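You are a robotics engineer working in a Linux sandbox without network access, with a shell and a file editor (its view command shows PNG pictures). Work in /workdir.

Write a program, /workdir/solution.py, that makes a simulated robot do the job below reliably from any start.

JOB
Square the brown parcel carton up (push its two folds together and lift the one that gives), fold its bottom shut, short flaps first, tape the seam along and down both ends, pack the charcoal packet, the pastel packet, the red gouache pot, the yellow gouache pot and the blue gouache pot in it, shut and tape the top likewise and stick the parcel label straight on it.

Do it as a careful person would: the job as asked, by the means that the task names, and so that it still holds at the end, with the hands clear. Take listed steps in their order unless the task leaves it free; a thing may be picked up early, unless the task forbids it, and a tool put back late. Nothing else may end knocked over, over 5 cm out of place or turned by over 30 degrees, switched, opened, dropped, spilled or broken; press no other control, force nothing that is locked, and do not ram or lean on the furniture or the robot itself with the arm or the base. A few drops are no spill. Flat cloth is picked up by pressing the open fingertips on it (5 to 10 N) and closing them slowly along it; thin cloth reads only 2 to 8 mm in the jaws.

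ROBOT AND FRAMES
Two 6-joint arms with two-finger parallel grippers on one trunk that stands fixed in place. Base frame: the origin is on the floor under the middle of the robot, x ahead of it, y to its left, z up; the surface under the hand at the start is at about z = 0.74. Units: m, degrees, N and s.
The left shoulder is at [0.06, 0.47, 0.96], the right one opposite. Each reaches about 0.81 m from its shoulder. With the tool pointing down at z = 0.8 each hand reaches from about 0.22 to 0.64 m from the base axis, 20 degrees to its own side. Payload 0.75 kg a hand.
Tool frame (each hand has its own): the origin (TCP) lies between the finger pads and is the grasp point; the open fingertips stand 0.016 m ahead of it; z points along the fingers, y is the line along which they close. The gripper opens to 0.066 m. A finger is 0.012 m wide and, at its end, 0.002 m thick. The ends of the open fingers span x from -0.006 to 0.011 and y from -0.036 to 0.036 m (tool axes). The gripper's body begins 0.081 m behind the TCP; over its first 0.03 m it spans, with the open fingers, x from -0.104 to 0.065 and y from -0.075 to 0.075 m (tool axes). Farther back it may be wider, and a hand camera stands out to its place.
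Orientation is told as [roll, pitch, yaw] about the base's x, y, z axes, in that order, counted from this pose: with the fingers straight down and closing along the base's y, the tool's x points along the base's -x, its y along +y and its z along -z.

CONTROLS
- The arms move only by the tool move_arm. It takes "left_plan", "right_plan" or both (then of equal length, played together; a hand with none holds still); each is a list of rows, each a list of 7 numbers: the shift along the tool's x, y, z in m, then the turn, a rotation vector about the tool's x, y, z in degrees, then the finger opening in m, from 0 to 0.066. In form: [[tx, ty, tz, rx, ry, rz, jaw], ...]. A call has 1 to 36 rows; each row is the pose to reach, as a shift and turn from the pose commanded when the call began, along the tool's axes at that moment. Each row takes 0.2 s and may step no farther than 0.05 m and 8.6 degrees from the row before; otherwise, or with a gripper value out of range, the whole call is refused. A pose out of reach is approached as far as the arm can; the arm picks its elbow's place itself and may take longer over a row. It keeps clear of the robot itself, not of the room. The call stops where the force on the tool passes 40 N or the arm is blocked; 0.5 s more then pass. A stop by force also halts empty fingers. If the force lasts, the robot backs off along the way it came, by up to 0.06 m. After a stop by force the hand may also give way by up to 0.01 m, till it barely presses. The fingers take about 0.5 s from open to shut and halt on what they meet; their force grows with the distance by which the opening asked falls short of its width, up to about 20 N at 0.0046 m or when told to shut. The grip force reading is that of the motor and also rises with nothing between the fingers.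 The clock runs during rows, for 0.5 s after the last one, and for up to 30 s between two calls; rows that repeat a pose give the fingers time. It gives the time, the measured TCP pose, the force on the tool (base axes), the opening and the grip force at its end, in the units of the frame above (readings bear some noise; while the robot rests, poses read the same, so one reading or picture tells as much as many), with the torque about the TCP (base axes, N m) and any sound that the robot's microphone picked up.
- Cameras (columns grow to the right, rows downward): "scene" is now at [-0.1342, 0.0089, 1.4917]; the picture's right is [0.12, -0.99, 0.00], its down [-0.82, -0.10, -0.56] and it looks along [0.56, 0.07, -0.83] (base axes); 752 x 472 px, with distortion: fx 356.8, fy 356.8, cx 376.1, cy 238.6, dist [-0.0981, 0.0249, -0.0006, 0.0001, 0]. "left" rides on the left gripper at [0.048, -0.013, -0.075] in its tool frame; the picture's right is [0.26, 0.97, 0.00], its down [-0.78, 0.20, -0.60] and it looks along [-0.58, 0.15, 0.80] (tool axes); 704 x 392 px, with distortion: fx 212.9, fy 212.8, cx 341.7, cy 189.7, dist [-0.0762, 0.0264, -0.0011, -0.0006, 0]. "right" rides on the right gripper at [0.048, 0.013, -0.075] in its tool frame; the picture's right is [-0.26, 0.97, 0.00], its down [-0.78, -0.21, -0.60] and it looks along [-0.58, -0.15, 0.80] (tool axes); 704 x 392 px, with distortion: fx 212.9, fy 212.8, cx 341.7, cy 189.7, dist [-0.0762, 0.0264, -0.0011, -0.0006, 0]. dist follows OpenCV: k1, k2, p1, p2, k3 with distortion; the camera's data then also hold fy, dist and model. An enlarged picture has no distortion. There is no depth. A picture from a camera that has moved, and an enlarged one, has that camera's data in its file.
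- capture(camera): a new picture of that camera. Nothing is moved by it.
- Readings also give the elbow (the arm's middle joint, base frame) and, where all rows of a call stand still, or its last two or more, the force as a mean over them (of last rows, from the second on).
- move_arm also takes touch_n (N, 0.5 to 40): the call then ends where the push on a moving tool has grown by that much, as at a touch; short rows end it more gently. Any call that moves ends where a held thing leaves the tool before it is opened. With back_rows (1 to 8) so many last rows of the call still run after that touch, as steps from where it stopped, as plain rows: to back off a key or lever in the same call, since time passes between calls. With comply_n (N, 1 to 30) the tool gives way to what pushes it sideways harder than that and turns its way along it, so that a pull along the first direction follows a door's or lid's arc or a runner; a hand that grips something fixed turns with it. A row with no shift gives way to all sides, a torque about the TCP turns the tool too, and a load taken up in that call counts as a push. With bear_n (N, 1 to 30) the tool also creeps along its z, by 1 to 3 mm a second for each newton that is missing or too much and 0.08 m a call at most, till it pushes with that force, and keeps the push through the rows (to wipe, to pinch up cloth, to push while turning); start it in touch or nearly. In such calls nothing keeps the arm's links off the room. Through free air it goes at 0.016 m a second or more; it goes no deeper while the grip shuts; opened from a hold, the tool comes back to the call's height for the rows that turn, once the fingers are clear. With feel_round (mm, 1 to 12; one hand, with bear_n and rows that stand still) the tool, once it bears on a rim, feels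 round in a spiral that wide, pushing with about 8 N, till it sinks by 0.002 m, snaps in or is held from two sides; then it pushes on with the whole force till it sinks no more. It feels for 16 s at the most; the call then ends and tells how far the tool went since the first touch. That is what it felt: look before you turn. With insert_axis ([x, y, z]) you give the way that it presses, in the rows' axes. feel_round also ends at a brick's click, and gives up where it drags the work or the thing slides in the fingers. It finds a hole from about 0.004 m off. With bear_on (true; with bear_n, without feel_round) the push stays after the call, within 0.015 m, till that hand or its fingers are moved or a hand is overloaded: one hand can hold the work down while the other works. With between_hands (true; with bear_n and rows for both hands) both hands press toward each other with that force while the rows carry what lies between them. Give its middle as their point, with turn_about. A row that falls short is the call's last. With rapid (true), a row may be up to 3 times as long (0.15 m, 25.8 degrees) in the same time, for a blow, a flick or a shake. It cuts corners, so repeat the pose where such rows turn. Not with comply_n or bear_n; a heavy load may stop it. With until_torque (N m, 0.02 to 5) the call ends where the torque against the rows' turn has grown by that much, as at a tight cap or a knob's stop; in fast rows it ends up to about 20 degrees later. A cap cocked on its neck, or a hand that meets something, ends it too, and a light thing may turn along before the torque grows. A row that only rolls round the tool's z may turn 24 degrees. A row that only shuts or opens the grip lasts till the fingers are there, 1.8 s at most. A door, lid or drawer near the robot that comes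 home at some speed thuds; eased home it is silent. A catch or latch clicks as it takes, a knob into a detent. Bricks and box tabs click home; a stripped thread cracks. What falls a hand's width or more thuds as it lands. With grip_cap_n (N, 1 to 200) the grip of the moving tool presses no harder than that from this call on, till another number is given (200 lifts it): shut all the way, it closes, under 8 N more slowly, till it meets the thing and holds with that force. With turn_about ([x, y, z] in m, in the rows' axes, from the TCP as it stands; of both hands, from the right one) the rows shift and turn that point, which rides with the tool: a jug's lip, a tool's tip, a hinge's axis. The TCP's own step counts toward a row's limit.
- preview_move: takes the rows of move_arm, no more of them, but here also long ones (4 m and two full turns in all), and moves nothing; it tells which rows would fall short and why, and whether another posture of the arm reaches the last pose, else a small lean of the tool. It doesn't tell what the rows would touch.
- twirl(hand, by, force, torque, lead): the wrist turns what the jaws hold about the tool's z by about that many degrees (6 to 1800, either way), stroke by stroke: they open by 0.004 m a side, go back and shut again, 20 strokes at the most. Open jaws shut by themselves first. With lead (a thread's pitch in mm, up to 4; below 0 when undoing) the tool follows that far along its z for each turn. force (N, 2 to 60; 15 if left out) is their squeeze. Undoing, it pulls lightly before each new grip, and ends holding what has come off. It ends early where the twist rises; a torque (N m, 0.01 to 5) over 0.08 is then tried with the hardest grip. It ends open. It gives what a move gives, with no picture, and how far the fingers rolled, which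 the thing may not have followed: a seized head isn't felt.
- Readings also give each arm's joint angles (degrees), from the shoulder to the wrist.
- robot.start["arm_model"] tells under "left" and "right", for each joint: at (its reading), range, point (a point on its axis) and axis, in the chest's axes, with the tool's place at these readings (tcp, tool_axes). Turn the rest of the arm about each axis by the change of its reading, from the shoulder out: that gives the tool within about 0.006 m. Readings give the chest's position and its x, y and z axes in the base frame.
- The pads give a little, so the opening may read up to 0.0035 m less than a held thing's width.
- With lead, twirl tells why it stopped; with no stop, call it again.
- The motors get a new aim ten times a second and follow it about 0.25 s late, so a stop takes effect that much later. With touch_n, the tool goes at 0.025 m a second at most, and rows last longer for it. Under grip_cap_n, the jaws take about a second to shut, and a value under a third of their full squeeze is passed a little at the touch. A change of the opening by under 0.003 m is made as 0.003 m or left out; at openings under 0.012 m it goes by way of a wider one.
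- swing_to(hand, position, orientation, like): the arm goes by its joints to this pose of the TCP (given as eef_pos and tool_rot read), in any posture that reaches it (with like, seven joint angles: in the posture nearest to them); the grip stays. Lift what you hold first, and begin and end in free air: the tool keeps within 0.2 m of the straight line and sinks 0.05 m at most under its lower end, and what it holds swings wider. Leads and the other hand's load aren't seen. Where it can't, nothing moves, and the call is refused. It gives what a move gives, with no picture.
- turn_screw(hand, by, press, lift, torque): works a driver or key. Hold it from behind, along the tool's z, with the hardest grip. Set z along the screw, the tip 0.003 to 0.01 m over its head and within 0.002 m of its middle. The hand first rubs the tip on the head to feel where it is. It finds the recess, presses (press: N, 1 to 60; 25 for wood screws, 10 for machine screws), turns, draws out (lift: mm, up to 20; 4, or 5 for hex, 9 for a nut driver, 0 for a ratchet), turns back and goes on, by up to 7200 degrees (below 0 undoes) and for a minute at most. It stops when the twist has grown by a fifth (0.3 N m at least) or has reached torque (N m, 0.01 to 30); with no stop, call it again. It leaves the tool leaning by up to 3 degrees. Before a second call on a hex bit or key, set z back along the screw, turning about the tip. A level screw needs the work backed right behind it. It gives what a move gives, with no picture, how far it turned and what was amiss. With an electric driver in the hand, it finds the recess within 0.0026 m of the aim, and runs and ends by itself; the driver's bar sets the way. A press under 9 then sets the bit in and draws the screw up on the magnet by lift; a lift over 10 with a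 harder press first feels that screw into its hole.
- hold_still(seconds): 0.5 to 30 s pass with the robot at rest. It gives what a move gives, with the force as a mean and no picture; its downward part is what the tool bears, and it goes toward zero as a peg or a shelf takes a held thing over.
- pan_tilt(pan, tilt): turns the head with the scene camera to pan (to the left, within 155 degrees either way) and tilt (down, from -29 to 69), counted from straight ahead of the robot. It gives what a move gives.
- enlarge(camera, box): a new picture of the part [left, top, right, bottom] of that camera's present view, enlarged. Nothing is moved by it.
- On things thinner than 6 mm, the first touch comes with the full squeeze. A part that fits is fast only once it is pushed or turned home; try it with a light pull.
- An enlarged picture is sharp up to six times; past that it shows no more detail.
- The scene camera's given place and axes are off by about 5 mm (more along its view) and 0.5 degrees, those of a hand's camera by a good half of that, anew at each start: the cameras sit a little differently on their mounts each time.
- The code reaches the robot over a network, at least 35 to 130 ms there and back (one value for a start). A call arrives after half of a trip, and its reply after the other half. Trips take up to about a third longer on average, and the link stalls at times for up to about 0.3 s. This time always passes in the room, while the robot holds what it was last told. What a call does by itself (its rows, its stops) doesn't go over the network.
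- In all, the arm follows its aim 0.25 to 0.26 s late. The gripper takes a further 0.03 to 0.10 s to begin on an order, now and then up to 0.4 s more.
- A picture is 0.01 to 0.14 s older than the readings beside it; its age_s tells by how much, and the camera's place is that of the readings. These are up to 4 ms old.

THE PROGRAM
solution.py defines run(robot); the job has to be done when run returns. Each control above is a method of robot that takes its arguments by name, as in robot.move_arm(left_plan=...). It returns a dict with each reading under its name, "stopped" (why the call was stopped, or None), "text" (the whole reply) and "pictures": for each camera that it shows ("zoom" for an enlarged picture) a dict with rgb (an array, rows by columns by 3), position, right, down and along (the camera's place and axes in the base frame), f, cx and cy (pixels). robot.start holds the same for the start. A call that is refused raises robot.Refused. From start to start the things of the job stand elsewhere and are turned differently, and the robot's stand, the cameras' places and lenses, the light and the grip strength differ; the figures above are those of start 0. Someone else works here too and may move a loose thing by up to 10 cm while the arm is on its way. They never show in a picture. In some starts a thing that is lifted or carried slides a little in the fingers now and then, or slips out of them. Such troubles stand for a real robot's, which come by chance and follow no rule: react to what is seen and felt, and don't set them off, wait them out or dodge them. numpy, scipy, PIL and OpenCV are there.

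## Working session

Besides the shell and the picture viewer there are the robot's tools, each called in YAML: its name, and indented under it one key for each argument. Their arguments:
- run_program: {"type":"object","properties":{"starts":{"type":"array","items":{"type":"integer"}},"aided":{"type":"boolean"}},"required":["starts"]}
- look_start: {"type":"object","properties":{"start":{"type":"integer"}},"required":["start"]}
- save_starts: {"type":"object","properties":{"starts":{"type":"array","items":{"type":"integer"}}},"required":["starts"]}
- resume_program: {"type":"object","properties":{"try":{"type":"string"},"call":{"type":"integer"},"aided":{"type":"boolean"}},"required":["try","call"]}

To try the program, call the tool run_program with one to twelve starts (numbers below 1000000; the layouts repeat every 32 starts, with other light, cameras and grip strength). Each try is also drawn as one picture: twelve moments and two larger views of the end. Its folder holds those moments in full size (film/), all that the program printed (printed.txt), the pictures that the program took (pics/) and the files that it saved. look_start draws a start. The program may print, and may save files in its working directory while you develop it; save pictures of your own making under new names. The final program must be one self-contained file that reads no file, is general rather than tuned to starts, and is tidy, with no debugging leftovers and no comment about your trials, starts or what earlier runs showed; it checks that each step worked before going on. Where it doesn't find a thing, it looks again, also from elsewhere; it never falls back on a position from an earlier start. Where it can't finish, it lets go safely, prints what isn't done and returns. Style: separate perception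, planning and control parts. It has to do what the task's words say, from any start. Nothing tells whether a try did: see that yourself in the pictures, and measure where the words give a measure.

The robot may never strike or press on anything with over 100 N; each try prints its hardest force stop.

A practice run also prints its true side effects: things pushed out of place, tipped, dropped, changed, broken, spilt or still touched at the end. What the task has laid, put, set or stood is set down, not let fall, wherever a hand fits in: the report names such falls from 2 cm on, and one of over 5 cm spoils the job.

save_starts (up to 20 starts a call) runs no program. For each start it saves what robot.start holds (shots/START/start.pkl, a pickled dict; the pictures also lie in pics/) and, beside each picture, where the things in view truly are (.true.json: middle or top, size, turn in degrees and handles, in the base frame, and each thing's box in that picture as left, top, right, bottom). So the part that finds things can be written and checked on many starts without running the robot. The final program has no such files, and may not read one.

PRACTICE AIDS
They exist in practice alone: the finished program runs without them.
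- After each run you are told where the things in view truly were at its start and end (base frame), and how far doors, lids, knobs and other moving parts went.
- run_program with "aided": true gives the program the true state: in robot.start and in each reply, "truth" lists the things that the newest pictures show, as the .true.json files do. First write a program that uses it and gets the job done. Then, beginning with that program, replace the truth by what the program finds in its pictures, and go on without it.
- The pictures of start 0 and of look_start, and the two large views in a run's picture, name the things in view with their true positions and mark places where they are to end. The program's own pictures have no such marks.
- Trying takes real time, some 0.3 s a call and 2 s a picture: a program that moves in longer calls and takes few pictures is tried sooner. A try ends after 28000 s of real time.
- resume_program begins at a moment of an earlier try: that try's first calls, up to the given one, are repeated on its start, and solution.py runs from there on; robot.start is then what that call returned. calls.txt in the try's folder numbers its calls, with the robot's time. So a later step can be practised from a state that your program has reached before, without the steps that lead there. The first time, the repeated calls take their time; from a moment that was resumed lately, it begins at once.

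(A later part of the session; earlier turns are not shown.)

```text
truly, at the start (base frame, m): brown parcel carton middle [0.402, 0.165, 0.742], turned -83.0 degrees; charcoal packet middle [0.553, 0.415, 0.76], turned -86.0 degrees; brown parcel carton inside top [0.358, 0.159, 0.828], turned -83.0 degrees; pastel packet middle [0.468, 0.409, 0.759], turned -86.0 degrees; red gouache pot middle [0.306, 0.354, 0.774], turned -86.0 degrees; yellow gouache pot middle [0.3, 0.444, 0.774], turned -86.0 degrees; blue gouache pot middle [0.378, 0.404, 0.774], turned -86.0 degrees; parcel label middle [0.481, -0.436, 0.815], turned -80.0 degrees; label feeder middle [0.507, -0.431, 0.777], turned -80.0 degrees; parcel goods board middle [0.428, 0.407, 0.744], turned -86.0 degrees; red tape gun middle [0.378, -0.217, 0.769], turned 1.0 degrees; brown parcel carton left wall middle [0.398, 0.199, 0.749], turned to 2.0 degrees (shut 90.0, open 0.0); brown parcel carton left top flap middle [0.487, 0.211, 0.749], turned to 0.0 degrees (shut 90.0, open 0.0); brown parcel carton left bottom flap middle [0.308, 0.188, 0.749], turned to 0.0 degrees (shut 90.0, open 0.0); brown parcel carton front top flap middle [0.495, 0.176, 0.742], turned to 0.0 degrees (shut 90.0, open 0.0); brown parcel carton front bottom flap middle [0.309, 0.153, 0.742], turned to 0.0 degrees (shut 90.0, open 0.0)
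truly, at the end (base frame, m): brown parcel carton middle [0.431, 0.0, 0.792], turned -105.0 degrees; charcoal packet middle [0.357, 0.075, 0.759], turned -14.0 degrees; brown parcel carton inside top [0.348, 0.023, 0.748], turned -105.0 degrees; pastel packet middle [0.338, -0.029, 0.758], turned -17.0 degrees; red gouache pot middle [0.403, 0.006, 0.769], turned -101.0 degrees; yellow gouache pot middle [0.3, 0.034, 0.769], turned -101.0 degrees; blue gouache pot middle [0.351, 0.019, 0.769], turned -102.0 degrees; parcel label middle [0.381, -0.001, 0.845], turned -15.0 degrees; parcel goods board middle [0.428, 0.407, 0.744], turned -86.0 degrees; brown parcel carton left top flap middle [0.369, 0.097, 0.839], turned to 90.0 degrees (shut 90.0, open 0.0); brown parcel carton left wall middle [0.379, 0.139, 0.792], turned to 88.9 degrees (shut 90.0, open 0.0); brown parcel carton right top flap middle [0.326, -0.055, 0.839], turned to 90.0 degrees (shut 90.0, open 0.0); red tape gun middle [0.378, -0.217, 0.769], turned 2.0 degrees; brown parcel carton right wall middle [0.315, -0.096, 0.792], turned to 88.9 degrees (shut 90.0, open 0.0); label feeder middle [0.507, -0.431, 0.777], turned -80.0 degrees; brown parcel carton front top flap middle [0.39, 0.011, 0.843], turned to 90.2 degrees (shut 90.0, open 0.0)
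truly, parts that move: brown parcel carton left wall turns from 90 (shut) to 0 (open) degrees: 2 at the start, 2 to 135 on the way, 88.9 at the end; brown parcel carton left top flap turns from 90 (shut) to 0 (open) degrees: 0 at the start, -8.4 to 141.5 on the way, 90 at the end; brown parcel carton left bottom flap turns from 90 (shut) to 0 (open) degrees: 0 at the start, -8.7 to 156 on the way, 89.7 at the end; brown parcel carton front top flap turns from 90 (shut) to 0 (open) degrees: 0 at the start, -58.7 to 90.3 on the way, 90.2 at the end; brown parcel carton front bottom flap turns from 90 (shut) to 0 (open) degrees: 0 at the start, 0 to 90.4 on the way, 90 at the end; brown parcel carton back wall turns from 90 (shut) to 0 (open) degrees: 178 at the start, 45 to 178 on the way, 91.1 at the end; brown parcel carton back top flap turns from 90 (shut) to 0 (open) degrees: 0 at the start, -55.7 to 90.3 on the way, 90 at the end; brown parcel carton back bottom flap turns from 90 (shut) to 0 (open) degrees: 0 at the start, 0 to 90.4 on the way, 90 at the end
The parcel is packed, taped and labelled.

start 55: the program ran to its end; ended at 1432 s after 669 calls; force stops 0; side effects: none; picture: runs/085_start55/film.png
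truly, at the start (base frame, m): brown parcel carton middle [0.377, 0.163, 0.742], turned -100.0 degrees; charcoal packet middle [0.545, 0.395, 0.76], turned -92.0 degrees; brown parcel carton inside top [0.333, 0.171, 0.828], turned -100.0 degrees; pastel packet middle [0.46, 0.398, 0.759], turned -92.0 degrees; red gouache pot middle [0.294, 0.359, 0.774], turned -92.0 degrees; yellow gouache pot middle [0.297, 0.449, 0.774], turned -92.0 degrees; blue gouache pot middle [0.37, 0.401, 0.774], turned -92.0 degrees; parcel label middle [0.443, -0.398, 0.815], turned -93.0 degrees; brown parcel carton back wall middle [0.348, -0.004, 0.752], turned to 178.0 degrees (shut 90.0, open 0.0); brown parcel carton back top flap middle [0.44, -0.02, 0.752], turned to 0.0 degrees (shut 90.0, open 0.0); brown parcel carton back bottom flap middle [0.255, 0.012, 0.752], turned to 0.0 degrees (shut 90.0, open 0.0); parcel goods board middle [0.42, 0.399, 0.744], turned -92.0 degrees; brown parcel carton front top flap middle [0.469, 0.147, 0.742], turned to 0.0 degrees (shut 90.0, open 0.0); red tape gun middle [0.396, -0.225, 0.769], turned 1.0 degrees; brown parcel carton left wall middle [0.383, 0.198, 0.749], turned to 2.0 degrees (shut 90.0, open 0.0); brown parcel carton front bottom flap middle [0.284, 0.179, 0.742], turned to 0.0 degrees (shut 90.0, open 0.0)
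truly, at the end (base frame, m): brown parcel carton middle [0.436, 0.002, 0.792], turned -105.0 degrees; charcoal packet middle [0.367, 0.073, 0.759], turned 166.0 degrees; brown parcel carton inside top [0.352, 0.025, 0.748], turned -105.0 degrees; pastel packet middle [0.342, -0.03, 0.758], turned -16.0 degrees; red gouache pot middle [0.406, 0.005, 0.769], turned -107.0 degrees; yellow gouache pot middle [0.302, 0.035, 0.77], turned -107.0 degrees; blue gouache pot middle [0.353, 0.021, 0.769], turned -108.0 degrees; parcel label middle [0.392, 0.009, 0.845], turned -14.0 degrees; parcel goods board middle [0.42, 0.399, 0.744], turned -92.0 degrees; brown parcel carton left top flap middle [0.373, 0.099, 0.839], turned to 89.9 degrees (shut 90.0, open 0.0); brown parcel carton left wall middle [0.383, 0.141, 0.792], turned to 89.0 degrees (shut 90.0, open 0.0); brown parcel carton right top flap middle [0.331, -0.052, 0.839], turned to 89.9 degrees (shut 90.0, open 0.0); red tape gun middle [0.398, -0.225, 0.769], turned 1.0 degrees; brown parcel carton right wall middle [0.32, -0.094, 0.792], turned to 89.0 degrees (shut 90.0, open 0.0); label feeder middle [0.469, -0.399, 0.777], turned -93.0 degrees; brown parcel carton front top flap middle [0.394, 0.014, 0.843], turned to 90.2 degrees (shut 90.0, open 0.0)
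truly, parts that move: brown parcel carton back wall turns from 90 (shut) to 0 (open) degrees: 178 at the start, 45 to 178 on the way, 91 at the end; brown parcel carton back top flap turns from 90 (shut) to 0 (open) degrees: 0 at the start, -56.4 to 90.3 on the way, 90 at the end; brown parcel carton back bottom flap turns from 90 (shut) to 0 (open) degrees: 0 at the start, 0 to 90.4 on the way, 90 at the end; brown parcel carton front top flap turns from 90 (shut) to 0 (open) degrees: 0 at the start, -57.8 to 90.3 on the way, 90.2 at the end; brown parcel carton left wall turns from 90 (shut) to 0 (open) degrees: 2 at the start, 2 to 135 on the way, 89 at the end; brown parcel carton front bottom flap turns from 90 (shut) to 0 (open) degrees: 0 at the start, 0 to 90.4 on the way, 90 at the end; brown parcel carton left top flap turns from 90 (shut) to 0 (open) degrees: 0 at the start, -8.8 to 141.4 on the way, 89.9 at the end; brown parcel carton left bottom flap turns from 90 (shut) to 0 (open) degrees: 0 at the start, -9 to 153.2 on the way, 89.7 at the end
The parcel is packed, taped and labelled.
```

```bash
cd /workdir; ls runs/085_start27 runs/085_start27/pics | head -30; ls runs/085_start27/pics | wc -l; tail -130 runs/085_start27/calls.txt | cut -c1-150 | head -60
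```

```text
runs/085_start27:
calls.txt
film
film.png
pics
printed.txt
solution.py

runs/085_start27/pics:
000_left.json
000_left.png
000_right.json
000_right.png
000_scene.json
000_scene.png
008_scene.json
008_scene.png
009_zoom.json
009_zoom.png
012_zoom.json
012_zoom.png
014_zoom.json
014_zoom.png
017_zoom.json
017_zoom.png
019_zoom.json
019_zoom.png
022_zoom.json
022_zoom.png
024_zoom.json
504
639 1296.5 s move_arm
640 1296.7 s enlarge
641 1300.8 s move_arm
642 1300.9 s enlarge
643 1305.7 s move_arm
644 1305.8 s enlarge
645 1310.0 s move_arm
646 1310.1 s enlarge
647 1315.2 s move_arm
648 1315.3 s enlarge
649 1319.5 s move_arm
650 1319.6 s enlarge
651 1324.5 s move_arm
652 1324.6 s enlarge
653 1325.0 s enlarge
654 1326.4 s enlarge
655 1326.8 s enlarge
656 1327.4 s enlarge
657 1328.0 s enlarge
658 1328.7 s enlarge
659 1329.6 s enlarge
660 1330.5 s enlarge
661 1332.5 s move_arm
662 1336.6 s move_arm
663 1336.7 s enlarge
664 1341.8 s move_arm
665 1341.9 s enlarge
666 1346.7 s move_arm
667 1346.9 s enlarge
668 1351.6 s move_arm
669 1351.7 s enlarge
670 1355.8 s move_arm
671 1355.9 s enlarge
672 1360.2 s move_arm
673 1360.3 s enlarge
674 1364.4 s move_arm
675 1364.6 s enlarge
676 1369.4 s move_arm
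677 1369.6 s enlarge
678 1373.7 s move_arm
679 1373.9 s enlarge
680 1378.5 s move_arm
681 1378.7 s enlarge
682 1379.1 s enlarge
683 1380.5 s enlarge
684 1380.9 s enlarge
685 1381.6 s enlarge
686 1382.2 s enlarge
687 1382.9 s enlarge
688 1383.8 s enlarge
689 1384.6 s enlarge
690 1386.8 s move_arm
691 1390.6 s move_arm
692 1390.8 s enlarge
693 1395.7 s move_arm
694 1395.8 s enlarge
695 1400.0 s move_arm
696 1400.1 s enlarge
697 1404.8 s move_arm
698 1404.9 s enlarge
```

```bash
cd /workdir; grep -n -i "stop\|force" runs/085_start28/calls.txt | cut -c1-220 | head -30; tail -70 runs/085_start28/calls.txt | cut -c1-130 | head -40
```

```text
430 875.2 s move_arm
431 875.2 s enlarge
432 877.0 s move_arm
433 877.7 s move_arm
434 879.0 s move_arm
435 880.4 s move_arm
436 882.4 s move_arm
437 884.5 s move_arm
438 885.3 s swing_to
439 885.3 s enlarge
440 886.6 s enlarge
441 886.9 s enlarge
442 887.5 s enlarge
443 888.1 s enlarge
444 888.8 s enlarge
445 889.1 s enlarge
446 890.7 s move_arm
447 892.4 s move_arm
448 892.5 s enlarge
449 894.9 s move_arm
450 895.0 s enlarge
451 896.8 s move_arm
452 897.5 s move_arm
453 898.7 s move_arm
454 900.0 s move_arm
455 902.0 s move_arm
456 904.1 s move_arm
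457 904.9 s swing_to
458 905.0 s enlarge
459 906.2 s enlarge
460 906.5 s enlarge
461 907.0 s enlarge
462 907.6 s enlarge
463 908.1 s enlarge
464 908.4 s enlarge
465 910.1 s move_arm
466 912.3 s move_arm
467 912.3 s enlarge
468 914.8 s move_arm
469 914.8 s enlarge
```

```bash
cd /workdir; cat dev/src/c_view.py
```

```text
# ======================================================================================
# Perception: pictures and shapes in them
# ======================================================================================

def ramp(values, low, high):
    """-1 below the low value, 1 above the high one."""
    return np.clip((values - low) / (high - low) * 2 - 1, -1, 1)


def all_of(*scores):
    return np.minimum.reduce(scores)


class View:
    """An undistorted picture. Its hues count from that of the table, which takes out the colour cast."""

    def __init__(self, picture, mount=np.eye(4), table_hue=(0.0, 0.0)):
        axes = np.column_stack([picture["right"], picture["down"], picture["along"]])
        self.told = pose(picture["position"], axes)
        self.camera = self.told @ mount
        self.focal, self.centre = picture["f"], np.array([picture["cx"], picture["cy"]])
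        self.rgb = cv2.GaussianBlur(picture["rgb"].astype(np.float32), (0, 0), 0.8)
        logs = np.log(self.rgb + 4)
        self.light = logs.mean(axis=2)
        self.red = logs[..., 0] - logs[..., 1] - np.float32(table_hue[0])
        self.yellow = logs[..., 1] - logs[..., 2] - np.float32(table_hue[1])
        self.seen = np.ones(self.light.shape, bool)

    def hide(self, solids):
        """Sets aside what these dark solids may cover."""
        coloured = (np.maximum.reduce([brown(self), red(self), orange(self)]) > 0.5) | (
            (table_green(self) > 0.5) & (self.light > table_light(self) - 0.3))
        self.seen &= (self.mask(solids) == 0) | coloured

    def only_seen(self, evidence):
        return (evidence * self.seen).astype(np.float32)

    def project(self, points):
        local = place(invert(self.camera), points)
        return self.centre + self.focal * local[..., :2] / local[..., 2:]

    def on_level(self, pixels, height):
        """Where the rays through pixels meet a level plane."""
        flat = (np.asarray(pixels, float) - self.centre) / self.focal
        rays = np.concatenate([flat, np.ones_like(flat[..., :1])], axis=-1) @ self.camera[:3, :3].T
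        return self.camera[:3, 3] + rays * (height - self.camera[2, 3]) / rays[..., 2:]

    def scale(self, point):
        """Pixels per metre at a point."""
        return self.focal / place(invert(self.camera), point)[2]

    def mask(self, solids, margin=0):
        """The pixels covered by convex solids, each given by its corners, and so many more all round."""
        mask = np.zeros(self.light.shape, np.uint8)
        for corners in solids:
            pixels = np.clip(self.project(corners), -4000, 4000)
            cv2.fillConvexPoly(mask, cv2.convexHull(np.round(pixels * 16).astype(np.int32)), 1, cv2.LINE_8, 4)
        return cv2.dilate(mask, np.ones((2 * margin + 1,) * 2, np.uint8)) if margin else mask

    def sample(self, image, points):
        pixels = self.project(points)
        return map_coordinates(image, [pixels[..., 1], pixels[..., 0]], order=1, cval=0.0)


def grey(view):
    return all_of(ramp(-view.yellow, 0.04, 0.12), ramp(-np.abs(view.red - 0.08), -0.26, -0.16),
                  ramp(view.yellow, -0.55, -0.42))


def table_green(view):
    return all_of(ramp(-view.red, -0.14, -0.04), ramp(view.red, -0.26, -0.16), ramp(view.yellow, -0.26, -0.16))


def brown(view):
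    return all_of(ramp(view.red, 0.11, 0.21), ramp(view.yellow - view.red, -0.48, -0.36),
                  ramp(-view.yellow, -0.46, -0.36), ramp(view.yellow, -0.12, -0.02))


def card(view):
    """Brown, or greyer where the table's light falls on it. The orange of tape speaks neither for nor against it."""
    greyer = all_of(ramp(view.red - 0.3 * view.yellow, 0.05, 0.11), ramp(view.yellow - view.red, -0.48, -0.36),
                    ramp(-view.yellow, -0.46, -0.36), ramp(view.yellow, -0.1, -0.02))
    return np.maximum.reduce([brown(view), greyer, np.minimum(orange(view), 0)])


def red(view):
    return all_of(ramp(view.red - view.yellow, 0.36, 0.52), ramp(view.red, 0.3, 0.4))


def orange(view):
    return all_of(ramp(view.red + view.yellow, 0.75, 0.95), ramp(view.yellow, 0.2, 0.3))


def yellow(view):
    return all_of(ramp(view.yellow, 0.2, 0.3), ramp(view.yellow - view.red, -0.06, 0.06))


def blue(view):
    return ramp(-view.yellow, 0.36, 0.5)


def green(view):
    return all_of(ramp(0.5 * np.maximum(view.yellow, 0) - view.red, 0.14, 0.26), ramp(-view.red, -0.06, 0.02))


def table_light(view):
    bare = (table_green(view) > 0) & view.seen
    return float(np.median(view.light[bare] if bare.sum() > 500 else view.light))


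def black(view):
    """Dark or neutral, as a black thing with a white label is. What is dark and tinted may be either."""
    dark = ramp(table_light(view) - view.light, 0.6, 1.0)
    untinted = ramp(-np.hypot(view.red, view.yellow), -0.42, -0.3)
    return np.maximum(grey(view), all_of(dark, np.maximum(untinted, 0)))


def white(view):
    """Bright paper, with the print on it filled in."""
    light = cv2.morphologyEx(view.light, cv2.MORPH_CLOSE, np.ones((9, 9), np.uint8))
    return all_of(ramp(light - table_light(view), 0.05, 0.45), ramp(-cv2.medianBlur(view.yellow, 5), -0.02, 0.06))


def paper(view, sheet):
    """What has the colour that the picture shows amid a sheet with the given corners."""
    light = cv2.morphologyEx(view.light, cv2.MORPH_CLOSE, np.ones((9, 9), np.uint8))
    middle = view.mask([(sheet + sheet.mean(axis=0)) / 2]) > 0
    channels = (cv2.medianBlur(view.red, 5), cv2.medianBlur(view.yellow, 5), 0.25 * light)
    return ramp(-np.linalg.norm([channel - np.median(channel[middle]) for channel in channels], axis=0), -0.16, -0.07)


def among_goods(colour):
    """Evidence for a coloured thing. Wood speaks against it, the table and other colours a little, print not at all."""
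    def evidence(view):
        others = np.maximum.reduce([other(view) for other in (red, yellow, blue, green, table_green)])
        against = np.maximum(np.minimum(brown(view), -grey(view)), 0.4 * np.minimum(others, -grey(view)))
        own = colour(view)
        return np.where(own > 0, own, -np.maximum(against, 0))

    return evidence


def taken_in(view, evidence, solids):
    return cv2.sumElems(cv2.multiply(evidence, view.mask(solids), dtype=cv2.CV_32F))[0]


def refine(score, start, steps):
    """The parameters near the given ones that score highest."""
    def cost(change):
        return -score(start + change * steps)

    start, steps = np.asarray(start, float), np.asarray(steps, float)
    change = np.zeros(len(start))
    for size in (1.0, 0.4):
        simplex = change + size * np.vstack([np.zeros(len(start)), np.eye(len(start))])
        change = minimize(cost, change, method="Nelder-Mead",
                          options={"initial_simplex": simplex, "xatol": 0.03, "fatol": np.inf}).x
    return start + change * steps


def agreement(view, evidence, solids):
    """The share of a model that is in view, and the shares of that part which speak for and against it."""
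    mask = view.mask(solids) > 0
    area = max(cv2.contourArea(cv2.convexHull(view.project(corners).astype(np.float32))) for corners in solids)
    shown = evidence[mask & view.seen]
    count = max(len(shown), 1)
    return count / max(mask.sum(), area, 1), (shown > 0.2).sum() / count, (shown < -0.2).sum() / count


def search(view, evidence, solids, height, centre, reach, yaws, cell=0.004):
    """The x, y and yaw of the few places where the plan of the solids best matches the evidence on a level plane."""
    half = int(max(np.linalg.norm(corners[:, :2], axis=1).max() for corners in solids) / cell) + 4
    count = int(reach / cell)
    steps = np.arange(-count - half, count + half + 1) * cell
    grid = np.stack(np.broadcast_arrays(centre[0] + steps, centre[1] + steps[:, None], height), axis=-1)
    plan = np.where(np.abs(grid[..., 1]) < TABLE_HALF_WIDTH, view.sample(evidence, grid), -0.5).astype(np.float32)
    scores = []
    for yaw in yaws:
        inside = np.zeros((2 * half + 1,) * 2, np.float32)
        for corners in solids:
            cells = np.round((corners @ turn(Z, yaw).T)[:, :2] / cell + half).astype(np.int32)
            cv2.fillConvexPoly(inside, cv2.convexHull(cells), 1)
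        ring = cv2.dilate(inside, np.ones((7, 7), np.uint8)) - inside
        scores.append(cv2.matchTemplate(plan, inside - 0.5 * ring, cv2.TM_CCORR))
    best, turned, found = np.max(scores, axis=0), np.argmax(scores, axis=0), []
    enough = 0.4 * best.max()
    while len(found) < 4 and best.max() > max(enough, 0):
        column, row = cv2.minMaxLoc(best)[3]
        found.append([centre[0] + (column - count) * cell, centre[1] + (row - count) * cell, yaws[turned[row, column]]])
        cv2.circle(best, (column, row), half + 4, 0, -1)
    return found


@dataclass(frozen=True, eq=False)
class Thing:
    """Something that lies on a level surface: its convex solids, with the origin at its foot."""
    name: str
    solids: tuple
    colour: object
    foot: float
    yaws: range

    @property
    def size(self):
        return np.ptp(np.vstack(self.solids), axis=0)

    @property
    def round(self):
        return len(self.yaws) == 1

    def at(self, frame):
        return [place(frame, corners) for corners in self.solids]


def packet(name, length, height, colour):
    return Thing(name, (block((-length / 2, length / 2), (-0.0225, 0.0225), (0, height)),), colour, BOARD_Z,
                 range(-90, 90, 6))


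def pot(name, colour):
    return Thing(name, (drum(0, 0, 0.021, (0, 0.036)), drum(0, 0, 0.019, (0.036, 0.052))), among_goods(colour), BOARD_Z,
                 range(1))


def tipped(standing_pot):
    """The same pot, lying on its side."""
    solid = drum(0, 0, 0.0205, (-0.026, 0.026)) @ turn(Y, 90).T + 0.021 * Z
    return replace(standing_pot, solids=(solid,), yaws=range(-90, 90, 10))


def wedge(half_length, half_width):
    """A part of the flat carton, which stands a little off the table toward its right fold."""
    across = (-half_width, half_width)
    return np.vstack([block((-half_length,), across, (0.0, 0.008)), block((half_length,), across, (0.006, 0.014)),
                      block((WIDTH - FLAT_HALF,), across, (0.0, 0.014))])


GOODS = (packet("charcoal packet", 0.14, 0.024, black), packet("pastel packet", 0.085, 0.022, among_goods(green)),
         pot("red gouache pot", red), pot("yellow gouache pot", yellow), pot("blue gouache pot", blue))
FLAT_CARTON = Thing("carton", (wedge(FLAT_HALF + 0.002, WALL / 2), wedge(FLAT_HALF - 0.003, WALL / 2 + FLAP)),
                    brown, TABLE_Z, range(-180, 0, 4))
GUN = Thing("tape gun", (block((-0.153, -0.033), (-0.0255, -0.0055), (0.014, 0.044)), drum(0.036, 0.0085, 0.037, (0.054,))),
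            red, TABLE_Z, range(-180, 180, 5))
LABEL = Thing("label", (block((-LABEL_LENGTH / 2, LABEL_LENGTH / 2), (-LABEL_WIDTH / 2, LABEL_WIDTH / 2), (0,)),),
              white, TABLE_Z + LABEL_Z, range(-90, 90, 5))


GUN_COLOURED = (GUN.solids[0], drum(*GUN_ROLL[:2], ROLL_RADIUS, (0.006, 0.054)),
                np.vstack([drum(*GUN_ROLLER[:2], ROLLER_RADIUS + 0.001, (0.006, 0.054)), block((0.075,), (0.045,), (0.006, 0.054))]))


def gun_grip(hang=GUN_HANG, slide=GUN_SLIDE):
    """The hand's pose in the gun's frame, with the gun swung down in the jaws."""
    return pose(GUN_HOLD + [slide, 0.0, GUN_Z - 0.004], turn(Y, -hang) @ rolled(DOWN, 180))


def label_grip(across=0.0, skew=0.0):
    """The hand's pose in the frame of the label's held end; the fingers come aslant from the right."""
    axes = tool_axes(turn(Z, 45) @ X, Z)
    return level(0.0, across, 0.0, skew) @ pose(-axes @ FINGERTIP, axes)


def hanging_label(tool, error, across, skew):
    """Corners of the label in a hand, whose place is in error by so much toward the label's free end."""
    sheet = block((LABEL_FREE - LABEL_LENGTH, LABEL_FREE), (-LABEL_WIDTH / 2, LABEL_WIDTH / 2), (0.0,))
    return place(tool @ invert(label_grip(across, skew)), sheet @ turn(Y, LABEL_DROOP).T + error * turn(Y, -LABEL_BEND) @ X)


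def rim_share(view, score, solids):
    """The share of the pixels just outside a model that have a positive score."""
    rim = (view.mask(solids, 7) > view.mask(solids, 2)) & view.seen
    return (score[rim] > 0.2).sum() / max(rim.sum(), 1)


def sighting(view, evidence, thing, start):
    """The frame of a thing about a given x, y and yaw, and how well it fits there; None if it is not there."""
    def score(height, guess):
        return sum(taken_in(view, evidence, [corners]) for corners in thing.at(level(*guess[:2], height, guess[2])))

    found = start
    for foot in (thing.foot, TABLE_Z):
        found = refine(partial(score, foot), found, [0.006, 0.006, 0.0 if thing.round else 4.0])
        frame = level(*found[:2], foot, found[2])
        if foot != BOARD_Z or rim_share(view, table_green(view), thing.at(frame)) < 0.8:
            break
    shown, for_it, against_it = agreement(view, evidence, thing.at(frame))
    rim = rim_share(view, evidence, thing.at(frame))
    on_table = abs(frame[1, 3]) < TABLE_HALF_WIDTH - 0.02
    fits = rim < 0.55 and shown > 0.45 and for_it > 0.42 and against_it < 0.6 * min(for_it, 0.6)
    return (frame, for_it - against_it - rim) if on_table and fits else None


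def locate(view, thing, near, reach):
    """The likeliest sighting of a thing near a place, or None if the picture does not show it."""
    evidence = view.only_seen(thing.colour(view))
    height = thing.foot + np.vstack(thing.solids)[:, 2].max() - 0.3 * thing.size[2]
    starts = search(view, evidence, thing.solids, height, near, reach, thing.yaws)
    return next(filter(None, (sighting(view, evidence, thing, start) for start in starts)), None)


def fit_carton(view, evidence, model, start, bends):
    """The model that best fits a carton that may have been moved; its parameters are x, y, yaw and some angles."""
    def score(guess):
        return taken_in(view, evidence, model(guess).solids())

    changes = block(np.linspace(-0.09, 0.09, 7), np.linspace(-0.09, 0.09, 7), (-15, 0, 15))
    found = max(start + np.pad(changes, ((0, 0), (0, len(bends)))), key=score)
    for steps in ([0.02, 0.02, 8, *np.multiply(bends, 0.3)], [0.006, 0.006, 2, *bends]):
        found = refine(score, found, steps)
    return model(found)


@dataclass(frozen=True)
class Tube:
    """The carton lying on a long wall, with its walls at an angle to each other and its far flaps shut or straight."""
    x: float
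    y: float
    yaw: float
    angle: float
    shut: bool = False

    @classmethod
    def of(cls, flat, angle):
        """The flat carton, opened to an angle."""
        return cls(*place(flat, (cos_sin(angle)[0] - 1) * WIDTH / 2 * X)[:2], yaw_of(flat), angle)

    @property
    def frame(self):
        height = TABLE_Z + CARD + cos_sin(self.angle)[1] * WIDTH / 2
        return pose([self.x, self.y, height], turn(Z, self.yaw) @ turn(X, 90))

    @property
    def flat(self):
        """The frame that it has when it is pressed flat."""
        return level(self.x, self.y, TABLE_Z, self.yaw) @ pose((1 - cos_sin(self.angle)[0]) * WIDTH / 2 * X)
< truncated lines 338-393 >
... 0.7 * yellower) for redder, yellower, lighter in excesses]
    print('%.2f' % min(contrasts, default=9), end=' ')
    return bool(min(contrasts) > contrast) if contrasts else None


class Room:
    """How far places on the table are from anything that is not bare table."""
    CELL, CORNER = 0.004, np.array([0.15, -0.6])

    def __init__(self, view, leaving):
        rows, columns = np.indices((160, 300))
        grid = np.dstack([self.CORNER + self.CELL * np.dstack([rows, columns]), np.full(rows.shape, TABLE_Z)])
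        gone = view.mask(leaving, 6) > 0
        taken = view.sample(((table_green(view) < 0) & view.seen & ~gone).astype(float), grid) > 0.5
        taken = cv2.morphologyEx(taken.astype(np.uint8), cv2.MORPH_OPEN, np.ones((3, 3), np.uint8))
        self.distance = self.CELL * (cv2.distanceTransform(1 - taken, cv2.DIST_L2, 5)
                                     - cv2.distanceTransform(taken, cv2.DIST_L2, 5))

    def around(self, points):
        """The least distance of the points; below zero where they are in something."""
        cells = (points[:, :2] - self.CORNER) / self.CELL
        return map_coordinates(self.distance, cells.T, order=1, mode="nearest").min()


# ======================================================================================
# Perception: the robot itself
# ======================================================================================

DECK = block((0.0, 0.19), (-0.7, 0.7), (0.835,))
HAND_SOLIDS = (block((-0.035, 0.035), (-0.08, 0.08), (-0.19, -0.078)),
               block((-0.108, 0.0), (-0.04, 0.04), (-0.14, -0.078)),
               block((0.0, 0.075), (-0.035, 0.035), (-0.13, -0.06)))
SURVEY_POSTURES = np.array([[37, 41, 75, 25, 69, -149], [53, 34, 61, 61, 83, -159], [33, 34, 112, 94, 92, -144],
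                            [58, 40, 67, 47, 68, -79], [31, 33, 90, 65, 61, -9], [52, 36, 83, 86, 26, 45],
                            [40, 19, 115, 78, 39, 58], [48, 24, 77, 21, 83, 19]], float)
MOUNT_SPREAD = np.array([0.0035, 0.0035, 0.006, 0.4, 0.4, 0.4])
OFFSET_SPREAD = np.array([1.0, 0.8, 0.8, 2.5, 2.5, 2.0])


def finger(side, width, length=0.02, margin=0.0):
    """Corners of the end of a finger, in the tool frame."""
    def section(back):
        half, thickness = 0.0052 + 0.24 * back + margin, min(0.0015 + 0.5 * back, 0.028) + margin
        return block((-half, half), side * (width / 2 + np.array([0.0003 - margin, thickness])), (margin - back,))

    return np.vstack([section(0.0), section(min(length, 0.05)), section(length)]) + FINGERTIP


def robot_solids(hand, joints, width):
    tool, points, _ = chain(hand, joints)
    solids = [place(tool, corners) for corners in HAND_SOLIDS]
    solids += [place(tool, finger(side, width, 0.095, 0.003)) for side in (-1, 1)]
    ends = [points[0], points[2], points[4], backed(tool, 0.15)[:3, 3]]
    cube = block(*[(-0.035, 0.035)] * 3)
    return solids + [np.vstack([first + cube, second + cube]) for first, second in zip(ends, ends[1:])]


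def find_fingertips(view, tool, width):
    """Pairs of a point in the tool frame and its pixel, for each fingertip that stands out."""
    darkest, ground = np.percentile(view.rgb[..., 1], [5, 75])
    dark = np.maximum(ramp((ground - view.rgb[..., 1]) / (ground - darkest + 1), 0.3, 0.7),
                      ramp(-view.yellow, 0.06, 0.2)).astype(np.float32)
    reach, play, rim = (np.array([0.035, 0.004, 0.004]) * view.scale(tool[:3, 3])).astype(int)
    masks = [view.mask([place(tool, finger(side, width))]) for side in (-1, 1)]
    both = masks[0] | masks[1]
    left, top, wide, high = cv2.boundingRect(cv2.dilate(both, np.ones((2 * rim + 1,) * 2, np.uint8)))
    window = np.pad(dark, reach)[top:top + high + 2 * reach, left:left + wide + 2 * reach]
    rows, columns = np.indices(dark.shape)
    scores = []
    for side, mask in zip((-1, 1), masks):
        end, root = view.project(place(tool, FINGERTIP + [[0, side * width / 2, 0], [0, side * width / 2, -0.018]]))
        ahead = (columns - root[0]) * (end - root)[0] + (rows - root[1]) * (end - root)[1] > 0
        ring = cv2.dilate(mask, cv2.getStructuringElement(cv2.MORPH_ELLIPSE, (2 * rim + 1,) * 2)) > both
        template = ((mask.astype(np.float32) - ring) * ahead)[top:top + high, left:left + wide]
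        scores.append(cv2.matchTemplate(window, template / (np.abs(template).sum() + 1), cv2.TM_CCORR))
    column, row = cv2.minMaxLoc((scores[0] + scores[1])[play:-play, play:-play])[3]
    found = []
    for side, score in zip((-1, 1), scores):
        _, best, _, spot = cv2.minMaxLoc(score[row:row + 2 * play + 1, column:column + 2 * play + 1])
        point = FINGERTIP + [0, side * width / 2, -0.004]
        if best > 0.6:
            found.append((point, view.project(place(tool, point)) + np.add(spot, (column, row)) - reach))
    return found


class Calibration:
    """Finds the scene camera's mounting error and the errors of the joint readings from the fingertips."""

    def __init__(self):
        self.sightings, self.touches = [], []
        self.mount, self.offset = self._unpack(np.zeros(18))

    @staticmethod
    def _unpack(values):
        shift, tilt = np.split(values[:6] * MOUNT_SPREAD, 2)
        return (pose(shift, Rotation.from_rotvec(tilt, degrees=True).as_matrix()),
                dict(zip(HANDS, values[6:].reshape(2, 6) * OFFSET_SPREAD)))

    def _misfits(self, values):
        mount, offset = self._unpack(values)
        misfits = []
        for hand, told, point, camera, slope in self.sightings:
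            spot = place(invert(camera @ mount) @ corrected(hand, *told, offset[hand]), point)
            misfits += list(spot[:2] - slope * spot[2])
        for hand, told, corners, height in self.touches:
            misfits.append(place(corrected(hand, *told, offset[hand]), corners)[:, 2].min() - height)
        return np.r_[np.array(misfits) / 0.0008, values]

    def solve(self):
        """Returns the typical misfit that is left."""
        result = least_squares(self._misfits, np.zeros(18), loss="soft_l1")
        self.mount, self.offset = self._unpack(result.x)
        return 0.0008 * np.median(np.abs(result.fun[:-18]))


# ======================================================================================
# Perception: looking
# ======================================================================================

HEAD_TILT = 56


class Eyes:
    """Takes the pictures, and finds things in them."""

    def __init__(self, arms):
        self.arms = arms
        self.calibration = Calibration()
        self.table_hue = (0.0, 0.0)
        self.lens = None
        self.backdrop = None

    def turn_head(self, pan):
        self.arms.call("pan_tilt", pan=pan, tilt=HEAD_TILT)
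        self.lens = self.arms.call("capture", camera="scene")["pictures"]["scene"]

    def look(self, point, radius):
        """An enlarged picture that shows at least so much on every side of a point."""
        whole = View(self.lens)
        flat = (whole.project(point) - whole.centre) / whole.focal
        pixel = whole.centre + whole.focal * flat * (1 + self.lens.get("dist", [0])[0] * min(flat @ flat, 1.5))
        size = np.array(whole.light.shape[::-1])
        half = size * min(radius * whole.scale(point) / size[1], 0.5)
        pixel = np.clip(pixel, half, size - half)
        reply = self.arms.call("enlarge", camera="scene", box=np.r_[pixel - half, pixel + half].astype(int).tolist())
        view = View(reply["pictures"]["zoom"], self.calibration.mount, self.table_hue)
        view.hide([DECK] + [corners for hand in HANDS
                            for corners in robot_solids(hand, self.arms.joints(hand), self.arms.width(hand))])
        return view

    def look_from(self, hand):
        """The middle of what a hand's camera sees."""
        picture = self.arms.call("enlarge", camera=hand, box=[140, 80, 560, 314])["pictures"]["zoom"]
        tool, told = self.arms.measured(hand), View(picture).told
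        view = View(picture, invert(told) @ tool @ invert(self.arms.told(hand)[0]) @ told, self.table_hue)
        view.hide([place(tool, finger(side, self.arms.width(hand), 0.06, 0.002)) for side in (-1, 1)])
        keep('hand', picture, self.arms, mount=invert(told) @ view.camera, hue=self.table_hue)
        return view

    def learn_table_hue(self):
        self.table_hue = (0.0, 0.0)
        view = self.look(np.array([0.65, 0.15, TABLE_Z]), 0.25)
        spots = block(np.linspace(0.55, 0.85, 30), np.linspace(-0.05, 0.4, 30), (TABLE_Z,))
        self.table_hue = tuple(np.median(view.sample(hue, spots)) for hue in (view.red, view.yellow))

    def sight_fingertips(self, hand):
        tool = self.arms.measured(hand)
        view = self.look(tool[:3, 3], 0.08)
        found = find_fingertips(view, tool, self.arms.width(hand))
        self.calibration.sightings += [(hand, self.arms.told(hand), point, view.told, (pixel - view.centre) / view.focal)
                                       for point, pixel in found]
        return len(found)

    def update_calibration(self):
        misfit = self.calibration.solve()
        for hand in HANDS:
            self.arms.set_offset(hand, self.calibration.offset[hand])
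        return misfit

    def spot(self, thing, near, reach):
        """One look for a thing within a distance of a place. Gives its frame, or None."""
        view = self.look(np.array([near[0], near[1], thing.foot]), reach + 0.55 * thing.size.max())
        seen = locate(view, thing, near, reach)
        return None if seen is None else seen[0]

    def shape_of(self, good, near, reach):
        """One of the goods as it stands, or tipped if it is a pot and that fits the picture clearly better."""
        view = self.look(np.array([near[0], near[1], good.foot]), reach + 0.03)
        shapes = [good] + [tipped(good)] * good.round
        marks = [-1.0 if seen is None else seen[1] for seen in (locate(view, shape, near, reach) for shape in shapes)]
        print('   marks', np.round(marks, 2))
        return shapes[-1] if marks[-1] > marks[0] + 0.15 else good

    def insist(self, name, attempt):
        """What an attempt to see something gives. Failing a first look it looks wider, then from other places."""
        found = attempt(0.0)
        if found is None:
            for hand in self.arms.free_hands():
                self.arms.park(hand)
            found = attempt(0.1)
        for pan in (25, -25):
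            if found is None:
                self.turn_head(pan)
                found = attempt(0.2)
                self.turn_head(0)
        if found is None:
            raise Trouble(f"the {name} is not to be seen")
        return found

    def find(self, thing, near, reach=0.11):
        return self.insist(thing.name, lambda wider: self.spot(thing, near, reach + wider))

    def room(self, leaving):
        """The free room on the table once the given solids have left it."""
        return Room(self.look(np.array([0.42, 0.0, TABLE_Z]), 0.33), leaving)

    def learn_backdrop(self, carton):
        """Notes what looks like card beside the carton, which has the given solids."""
        view = self.look(np.array([0.5, 0.0, TABLE_Z]), 0.6)
        alike = cv2.dilate((card(view) > -0.5).astype(np.uint8), np.ones((3, 3), np.uint8))
        self.backdrop = view, (alike > view.mask(carton, 6)).astype(np.float32)

    def carton(self, *expected, wider=0.0, behind=()):
        """The carton as it is seen, in the likeliest of the given states, or None if none fits about there."""
        view = self.look(expected[0].frame[:3, 3], 0.3 + wider / 2)
        whole, alike = self.backdrop
        table = view.on_level(np.dstack(np.indices(view.seen.shape)[::-1]), TABLE_Z)
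        view.seen &= (whole.sample(alike, table) < 0.5) & (view.mask(behind, 6) == 0)
        evidence = view.only_seen(card(view))
        found = max((state.fitted(view, evidence) for state in expected),
                    key=lambda state: taken_in(view, evidence, state.solids()))
        shown, for_it, against_it = agreement(view, evidence, found.solids())
        print('   seen', type(found).__name__, mm(found.frame[:2, 3]), round(yaw_of(found.frame)), np.round(getattr(found, 'angle', None) or found.long), round(shown, 2), round(for_it, 2), round(against_it, 2), '| true', truebox())
        return found if shown > 0.3 and for_it > 0.45 and against_it < 0.27 else None

    def find_carton(self, *expected):
        return self.insist("carton", lambda wider: self.carton(*expected, wider=wider))

    def held_gun(self, before, doubt):
        """The hang and slide of the gun in the right hand, sought within a doubt of the earlier ones; None if not seen."""
        tool = self.arms.measured(RIGHT)
        view = self.look(place(tool @ invert(gun_grip()), GUN_ROLL + 0.02 * X), 0.17)
        evidence = view.only_seen(np.maximum(red(view), orange(view)))

        def solids(guess):
            return [place(tool @ invert(gun_grip(*guess)), corners) for corners in GUN_COLOURED]

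        found = refine(lambda guess: taken_in(view, evidence, solids(guess)), before, doubt)
        shown, for_it, _ = agreement(view, evidence, solids(found))
        print('   gun', found[0].round(), mm(found[1]), round(shown, 2), round(for_it, 2), 'roller err', rollererr(tool @ invert(gun_grip(*found))))
        plausible = abs(found[0] - GUN_HANG) < 35 and abs(found[1]) < 0.03
        return found if plausible and shown > 0.5 and for_it > 0.4 else None

    def sheet(self, corners_at):
        """The shifts and the skew with which a label's model fits what is seen, or None if no label is about there."""
        expected = corners_at(np.zeros(3))
        view = self.look(expected.mean(axis=0), 0.1)
        evidence = view.only_seen(paper(view, expected))
        found = refine(lambda guess: taken_in(view, evidence, [corners_at(guess)]), np.zeros(3), [0.006, 0.005, 3])
        shown, for_it, _ = agreement(view, evidence, [corners_at(found)])
        rim = rim_share(view, evidence, [corners_at(found)])
        bare_card = agreement(view, all_of(card(view), -white(view)), [corners_at(found)])[1]
        print('   label', mm(found[:2]), found[2:].round(1), round(shown, 2), round(for_it, 2), round(rim, 2), round(bare_card, 2))
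        return found if shown > 0.5 and for_it > 0.6 and rim < 0.4 and bare_card < 0.7 else None

    def held_label(self):
        """The right hand's pose on the label that it holds, or None if it is not seen there."""
        found = self.sheet(lambda guess: hanging_label(self.arms.measured(RIGHT), *guess))
        return None if found is None else label_grip(*found[1:])

    def stuck_label(self, spot):
        """The frame of the label that lies about on a spot, or None if it is not seen there."""
        found = self.sheet(lambda guess: LABEL.at(spot @ level(*guess[:2], 0.0, guess[2]))[0])
        return None if found is None else spot @ level(*found[:2], 0.0, found[2])
```

```bash
cd /workdir; ls runs/085_start27/pics | grep png | sed -n '120,175p' | tr '\n' ' '; echo; ls runs/085_start28/pics | grep png | tail -75 | tr '\n' ' '; grep -n "swing_to" runs/085_start28/calls.txt | tail -12; cat dev/tile.py
```

```text
606_zoom.png 608_zoom.png 610_zoom.png 612_zoom.png 614_zoom.png 616_zoom.png 618_zoom.png 619_zoom.png 620_zoom.png 621_zoom.png 622_zoom.png 623_zoom.png 624_zoom.png 625_zoom.png 626_zoom.png 630_zoom.png 632_zoom.png 634_zoom.png 636_zoom.png 638_zoom.png 640_zoom.png 642_zoom.png 644_zoom.png 646_zoom.png 648_zoom.png 649_zoom.png 650_zoom.png 651_zoom.png 652_zoom.png 653_zoom.png 654_zoom.png 655_zoom.png 656_zoom.png 659_zoom.png 662_zoom.png 664_zoom.png 666_zoom.png 668_zoom.png 670_zoom.png 672_zoom.png 674_zoom.png 676_zoom.png 678_zoom.png 679_zoom.png 680_zoom.png 681_zoom.png 682_zoom.png 683_zoom.png 684_zoom.png 685_zoom.png 686_zoom.png 689_zoom.png 691_zoom.png 693_zoom.png 695_zoom.png 698_zoom.png 
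373_zoom.png 374_zoom.png 378_zoom.png 384_zoom.png 385_zoom.png 386_zoom.png 387_zoom.png 388_zoom.png 389_zoom.png 390_zoom.png 393_zoom.png 395_zoom.png 403_zoom.png 404_zoom.png 405_zoom.png 406_zoom.png 407_zoom.png 408_zoom.png 409_zoom.png 412_zoom.png 415_zoom.png 423_zoom.png 424_zoom.png 425_zoom.png 426_zoom.png 427_zoom.png 428_zoom.png 429_zoom.png 432_zoom.png 434_zoom.png 445_zoom.png 446_zoom.png 447_zoom.png 448_zoom.png 449_zoom.png 450_zoom.png 451_zoom.png 454_zoom.png 457_zoom.png 467_zoom.png 468_zoom.png 469_zoom.png 470_zoom.png 471_zoom.png 472_zoom.png 473_zoom.png 476_zoom.png 478_zoom.png 486_zoom.png 487_zoom.png 488_zoom.png 489_zoom.png 490_zoom.png 491_zoom.png 492_zoom.png 495_zoom.png 497_zoom.png 506_zoom.png 507_zoom.png 508_zoom.png 509_zoom.png 510_zoom.png 511_zoom.png 512_zoom.png 515_zoom.png 517_zoom.png 527_zoom.png 528_zoom.png 529_zoom.png 530_zoom.png 531_zoom.png 532_zoom.png 533_zoom.png 536_zoom.png 538_zoom.png 2:2 2.1 s swing_to
4:4 3.9 s swing_to
357:357 800.1 s swing_to
376:376 820.6 s swing_to
398:398 843.7 s swing_to
419:419 865.3 s swing_to
438:438 885.3 s swing_to
457:457 904.9 s swing_to
478:478 926.7 s swing_to
499:499 949.4 s swing_to
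import sys, cv2, numpy as np, os
out=sys.argv[1]; cols=int(sys.argv[2]); scale=float(sys.argv[3]); fs=sys.argv[4:]
ims=[]
for f in fs:
    im=cv2.imread(f)
    if scale!=1: im=cv2.resize(im,None,fx=scale,fy=scale,interpolation=cv2.INTER_AREA if scale<1 else cv2.INTER_CUBIC)
    cv2.putText(im,os.path.basename(f)[:-4],(4,16),0,0.5,(0,0,0),3);cv2.putText(im,os.path.basename(f)[:-4],(4,16),0,0.5,(0,255,255),1)
    ims.append(im)
h=max(i.shape[0] for i in ims); w=max(i.shape[1] for i in ims)
rows=(len(ims)+cols-1)//cols
M=np.zeros((rows*h,cols*w,3),np.uint8)
for k,i in enumerate(ims):
    r,c=divmod(k,cols); M[r*h:r*h+i.shape[0],c*w:c*w+i.shape[1]]=i
cv2.imwrite(out,M)
```

View /workdir/runs/085_start28/film.png

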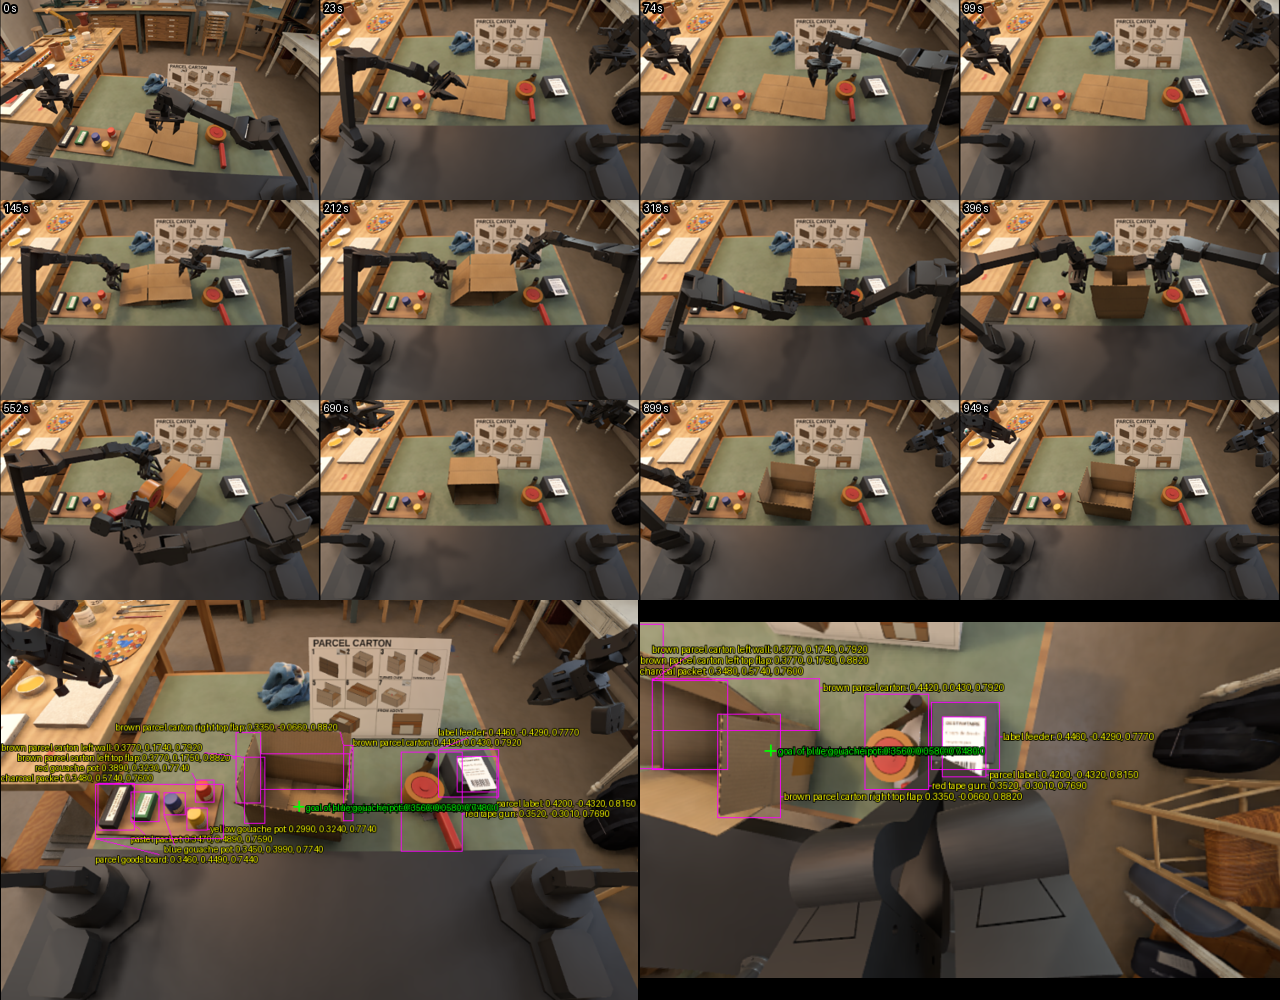

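```bash
cd /workdir; p=runs/085_start28/pics; q=runs/085_start27/pics; python3 dev/tile.py dev/a.png 3 0.62 $p/390_zoom.png $p/393_zoom.png $p/395_zoom.png $q/626_zoom.png $q/630_zoom.png $q/632_zoom.png $q/634_zoom.png $q/636_zoom.png $q/638_zoom.png; grep -n "TABLE_HALF_WIDTH" dev/src/*.py; cat dev/t_things.py | head -40
```

```text
dev/src/a_base.py:22:TABLE_Z, BOARD_Z, TABLE_HALF_WIDTH = 0.74, 0.748, 0.6
dev/src/c_view.py:178:    plan = np.where(np.abs(grid[..., 1]) < TABLE_HALF_WIDTH, view.sample(evidence, grid), -0.5).astype(np.float32)
dev/src/c_view.py:290:    on_table = abs(frame[1, 3]) < TABLE_HALF_WIDTH - 0.02
exec(open('/workdir/dev/ds.py').read())
ims=[]
for st in [0,1,2,5,6,7,9,10,12,13]:
    S={s['tag']:s for s in shots(42,None,st)}; T=S['gun']['truth']; th=hue(st,42); R=[]
    for tag,things,near,reach in(('flat',[FLAT_CARTON],[.37,.03],.15),('goods',GOODS,[.4,.42],.22),('gun',[GUN,LABEL],[.38,-.36],.2)):
        v=View(S[tag]['pic'],table_hue=th); v.hide([DECK])
        for t in things:
            F=locate(v,t,near,reach); n={'tape gun':'red tape gun','label':'parcel label','carton':'carton back wall'}.get(t.name,t.name)
            if F is None: print(st,'none',t.name); continue
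            if n in T:
                c=np.array(T[n]['centre'][:2]); y=T[n].get('yaw',0)
                if t is FLAT_CARTON: y=T['carton inside']['yaw']; c=c-.0845*np.array(cos_sin(y))
                R.append((t,F,c,y,v,agreement(v,v.only_seen(t.colour(v)),t.at(F))))
    def res(x):
        o=[]
        for t,F,c,y,v,a in R:
            P=F[:3,3]+t.size[2]*.6*Z; v.camera=v.told; px=v.project(P); v.camera=v.told@Calibration._unpack(np.r_[x,np.zeros(12)])[0]; o+=list((v.on_level(px,P[2])[:2]-c)*1e3)
        return np.r_[o,x]
    r=least_squares(res,np.zeros(6)); e=r.fun[:-6].reshape(-1,2)
    print('%2d'%st,' | '.join('%s %+.0f %+.0f %+.0f %d/%d'%(t.name[:3],*d,wrap(yaw_of(F)-y,90)*(len(t.yaws)>1),a[1]*100,a[2]*100) for (t,F,c,y,v,a),d in zip(R,e)))
```

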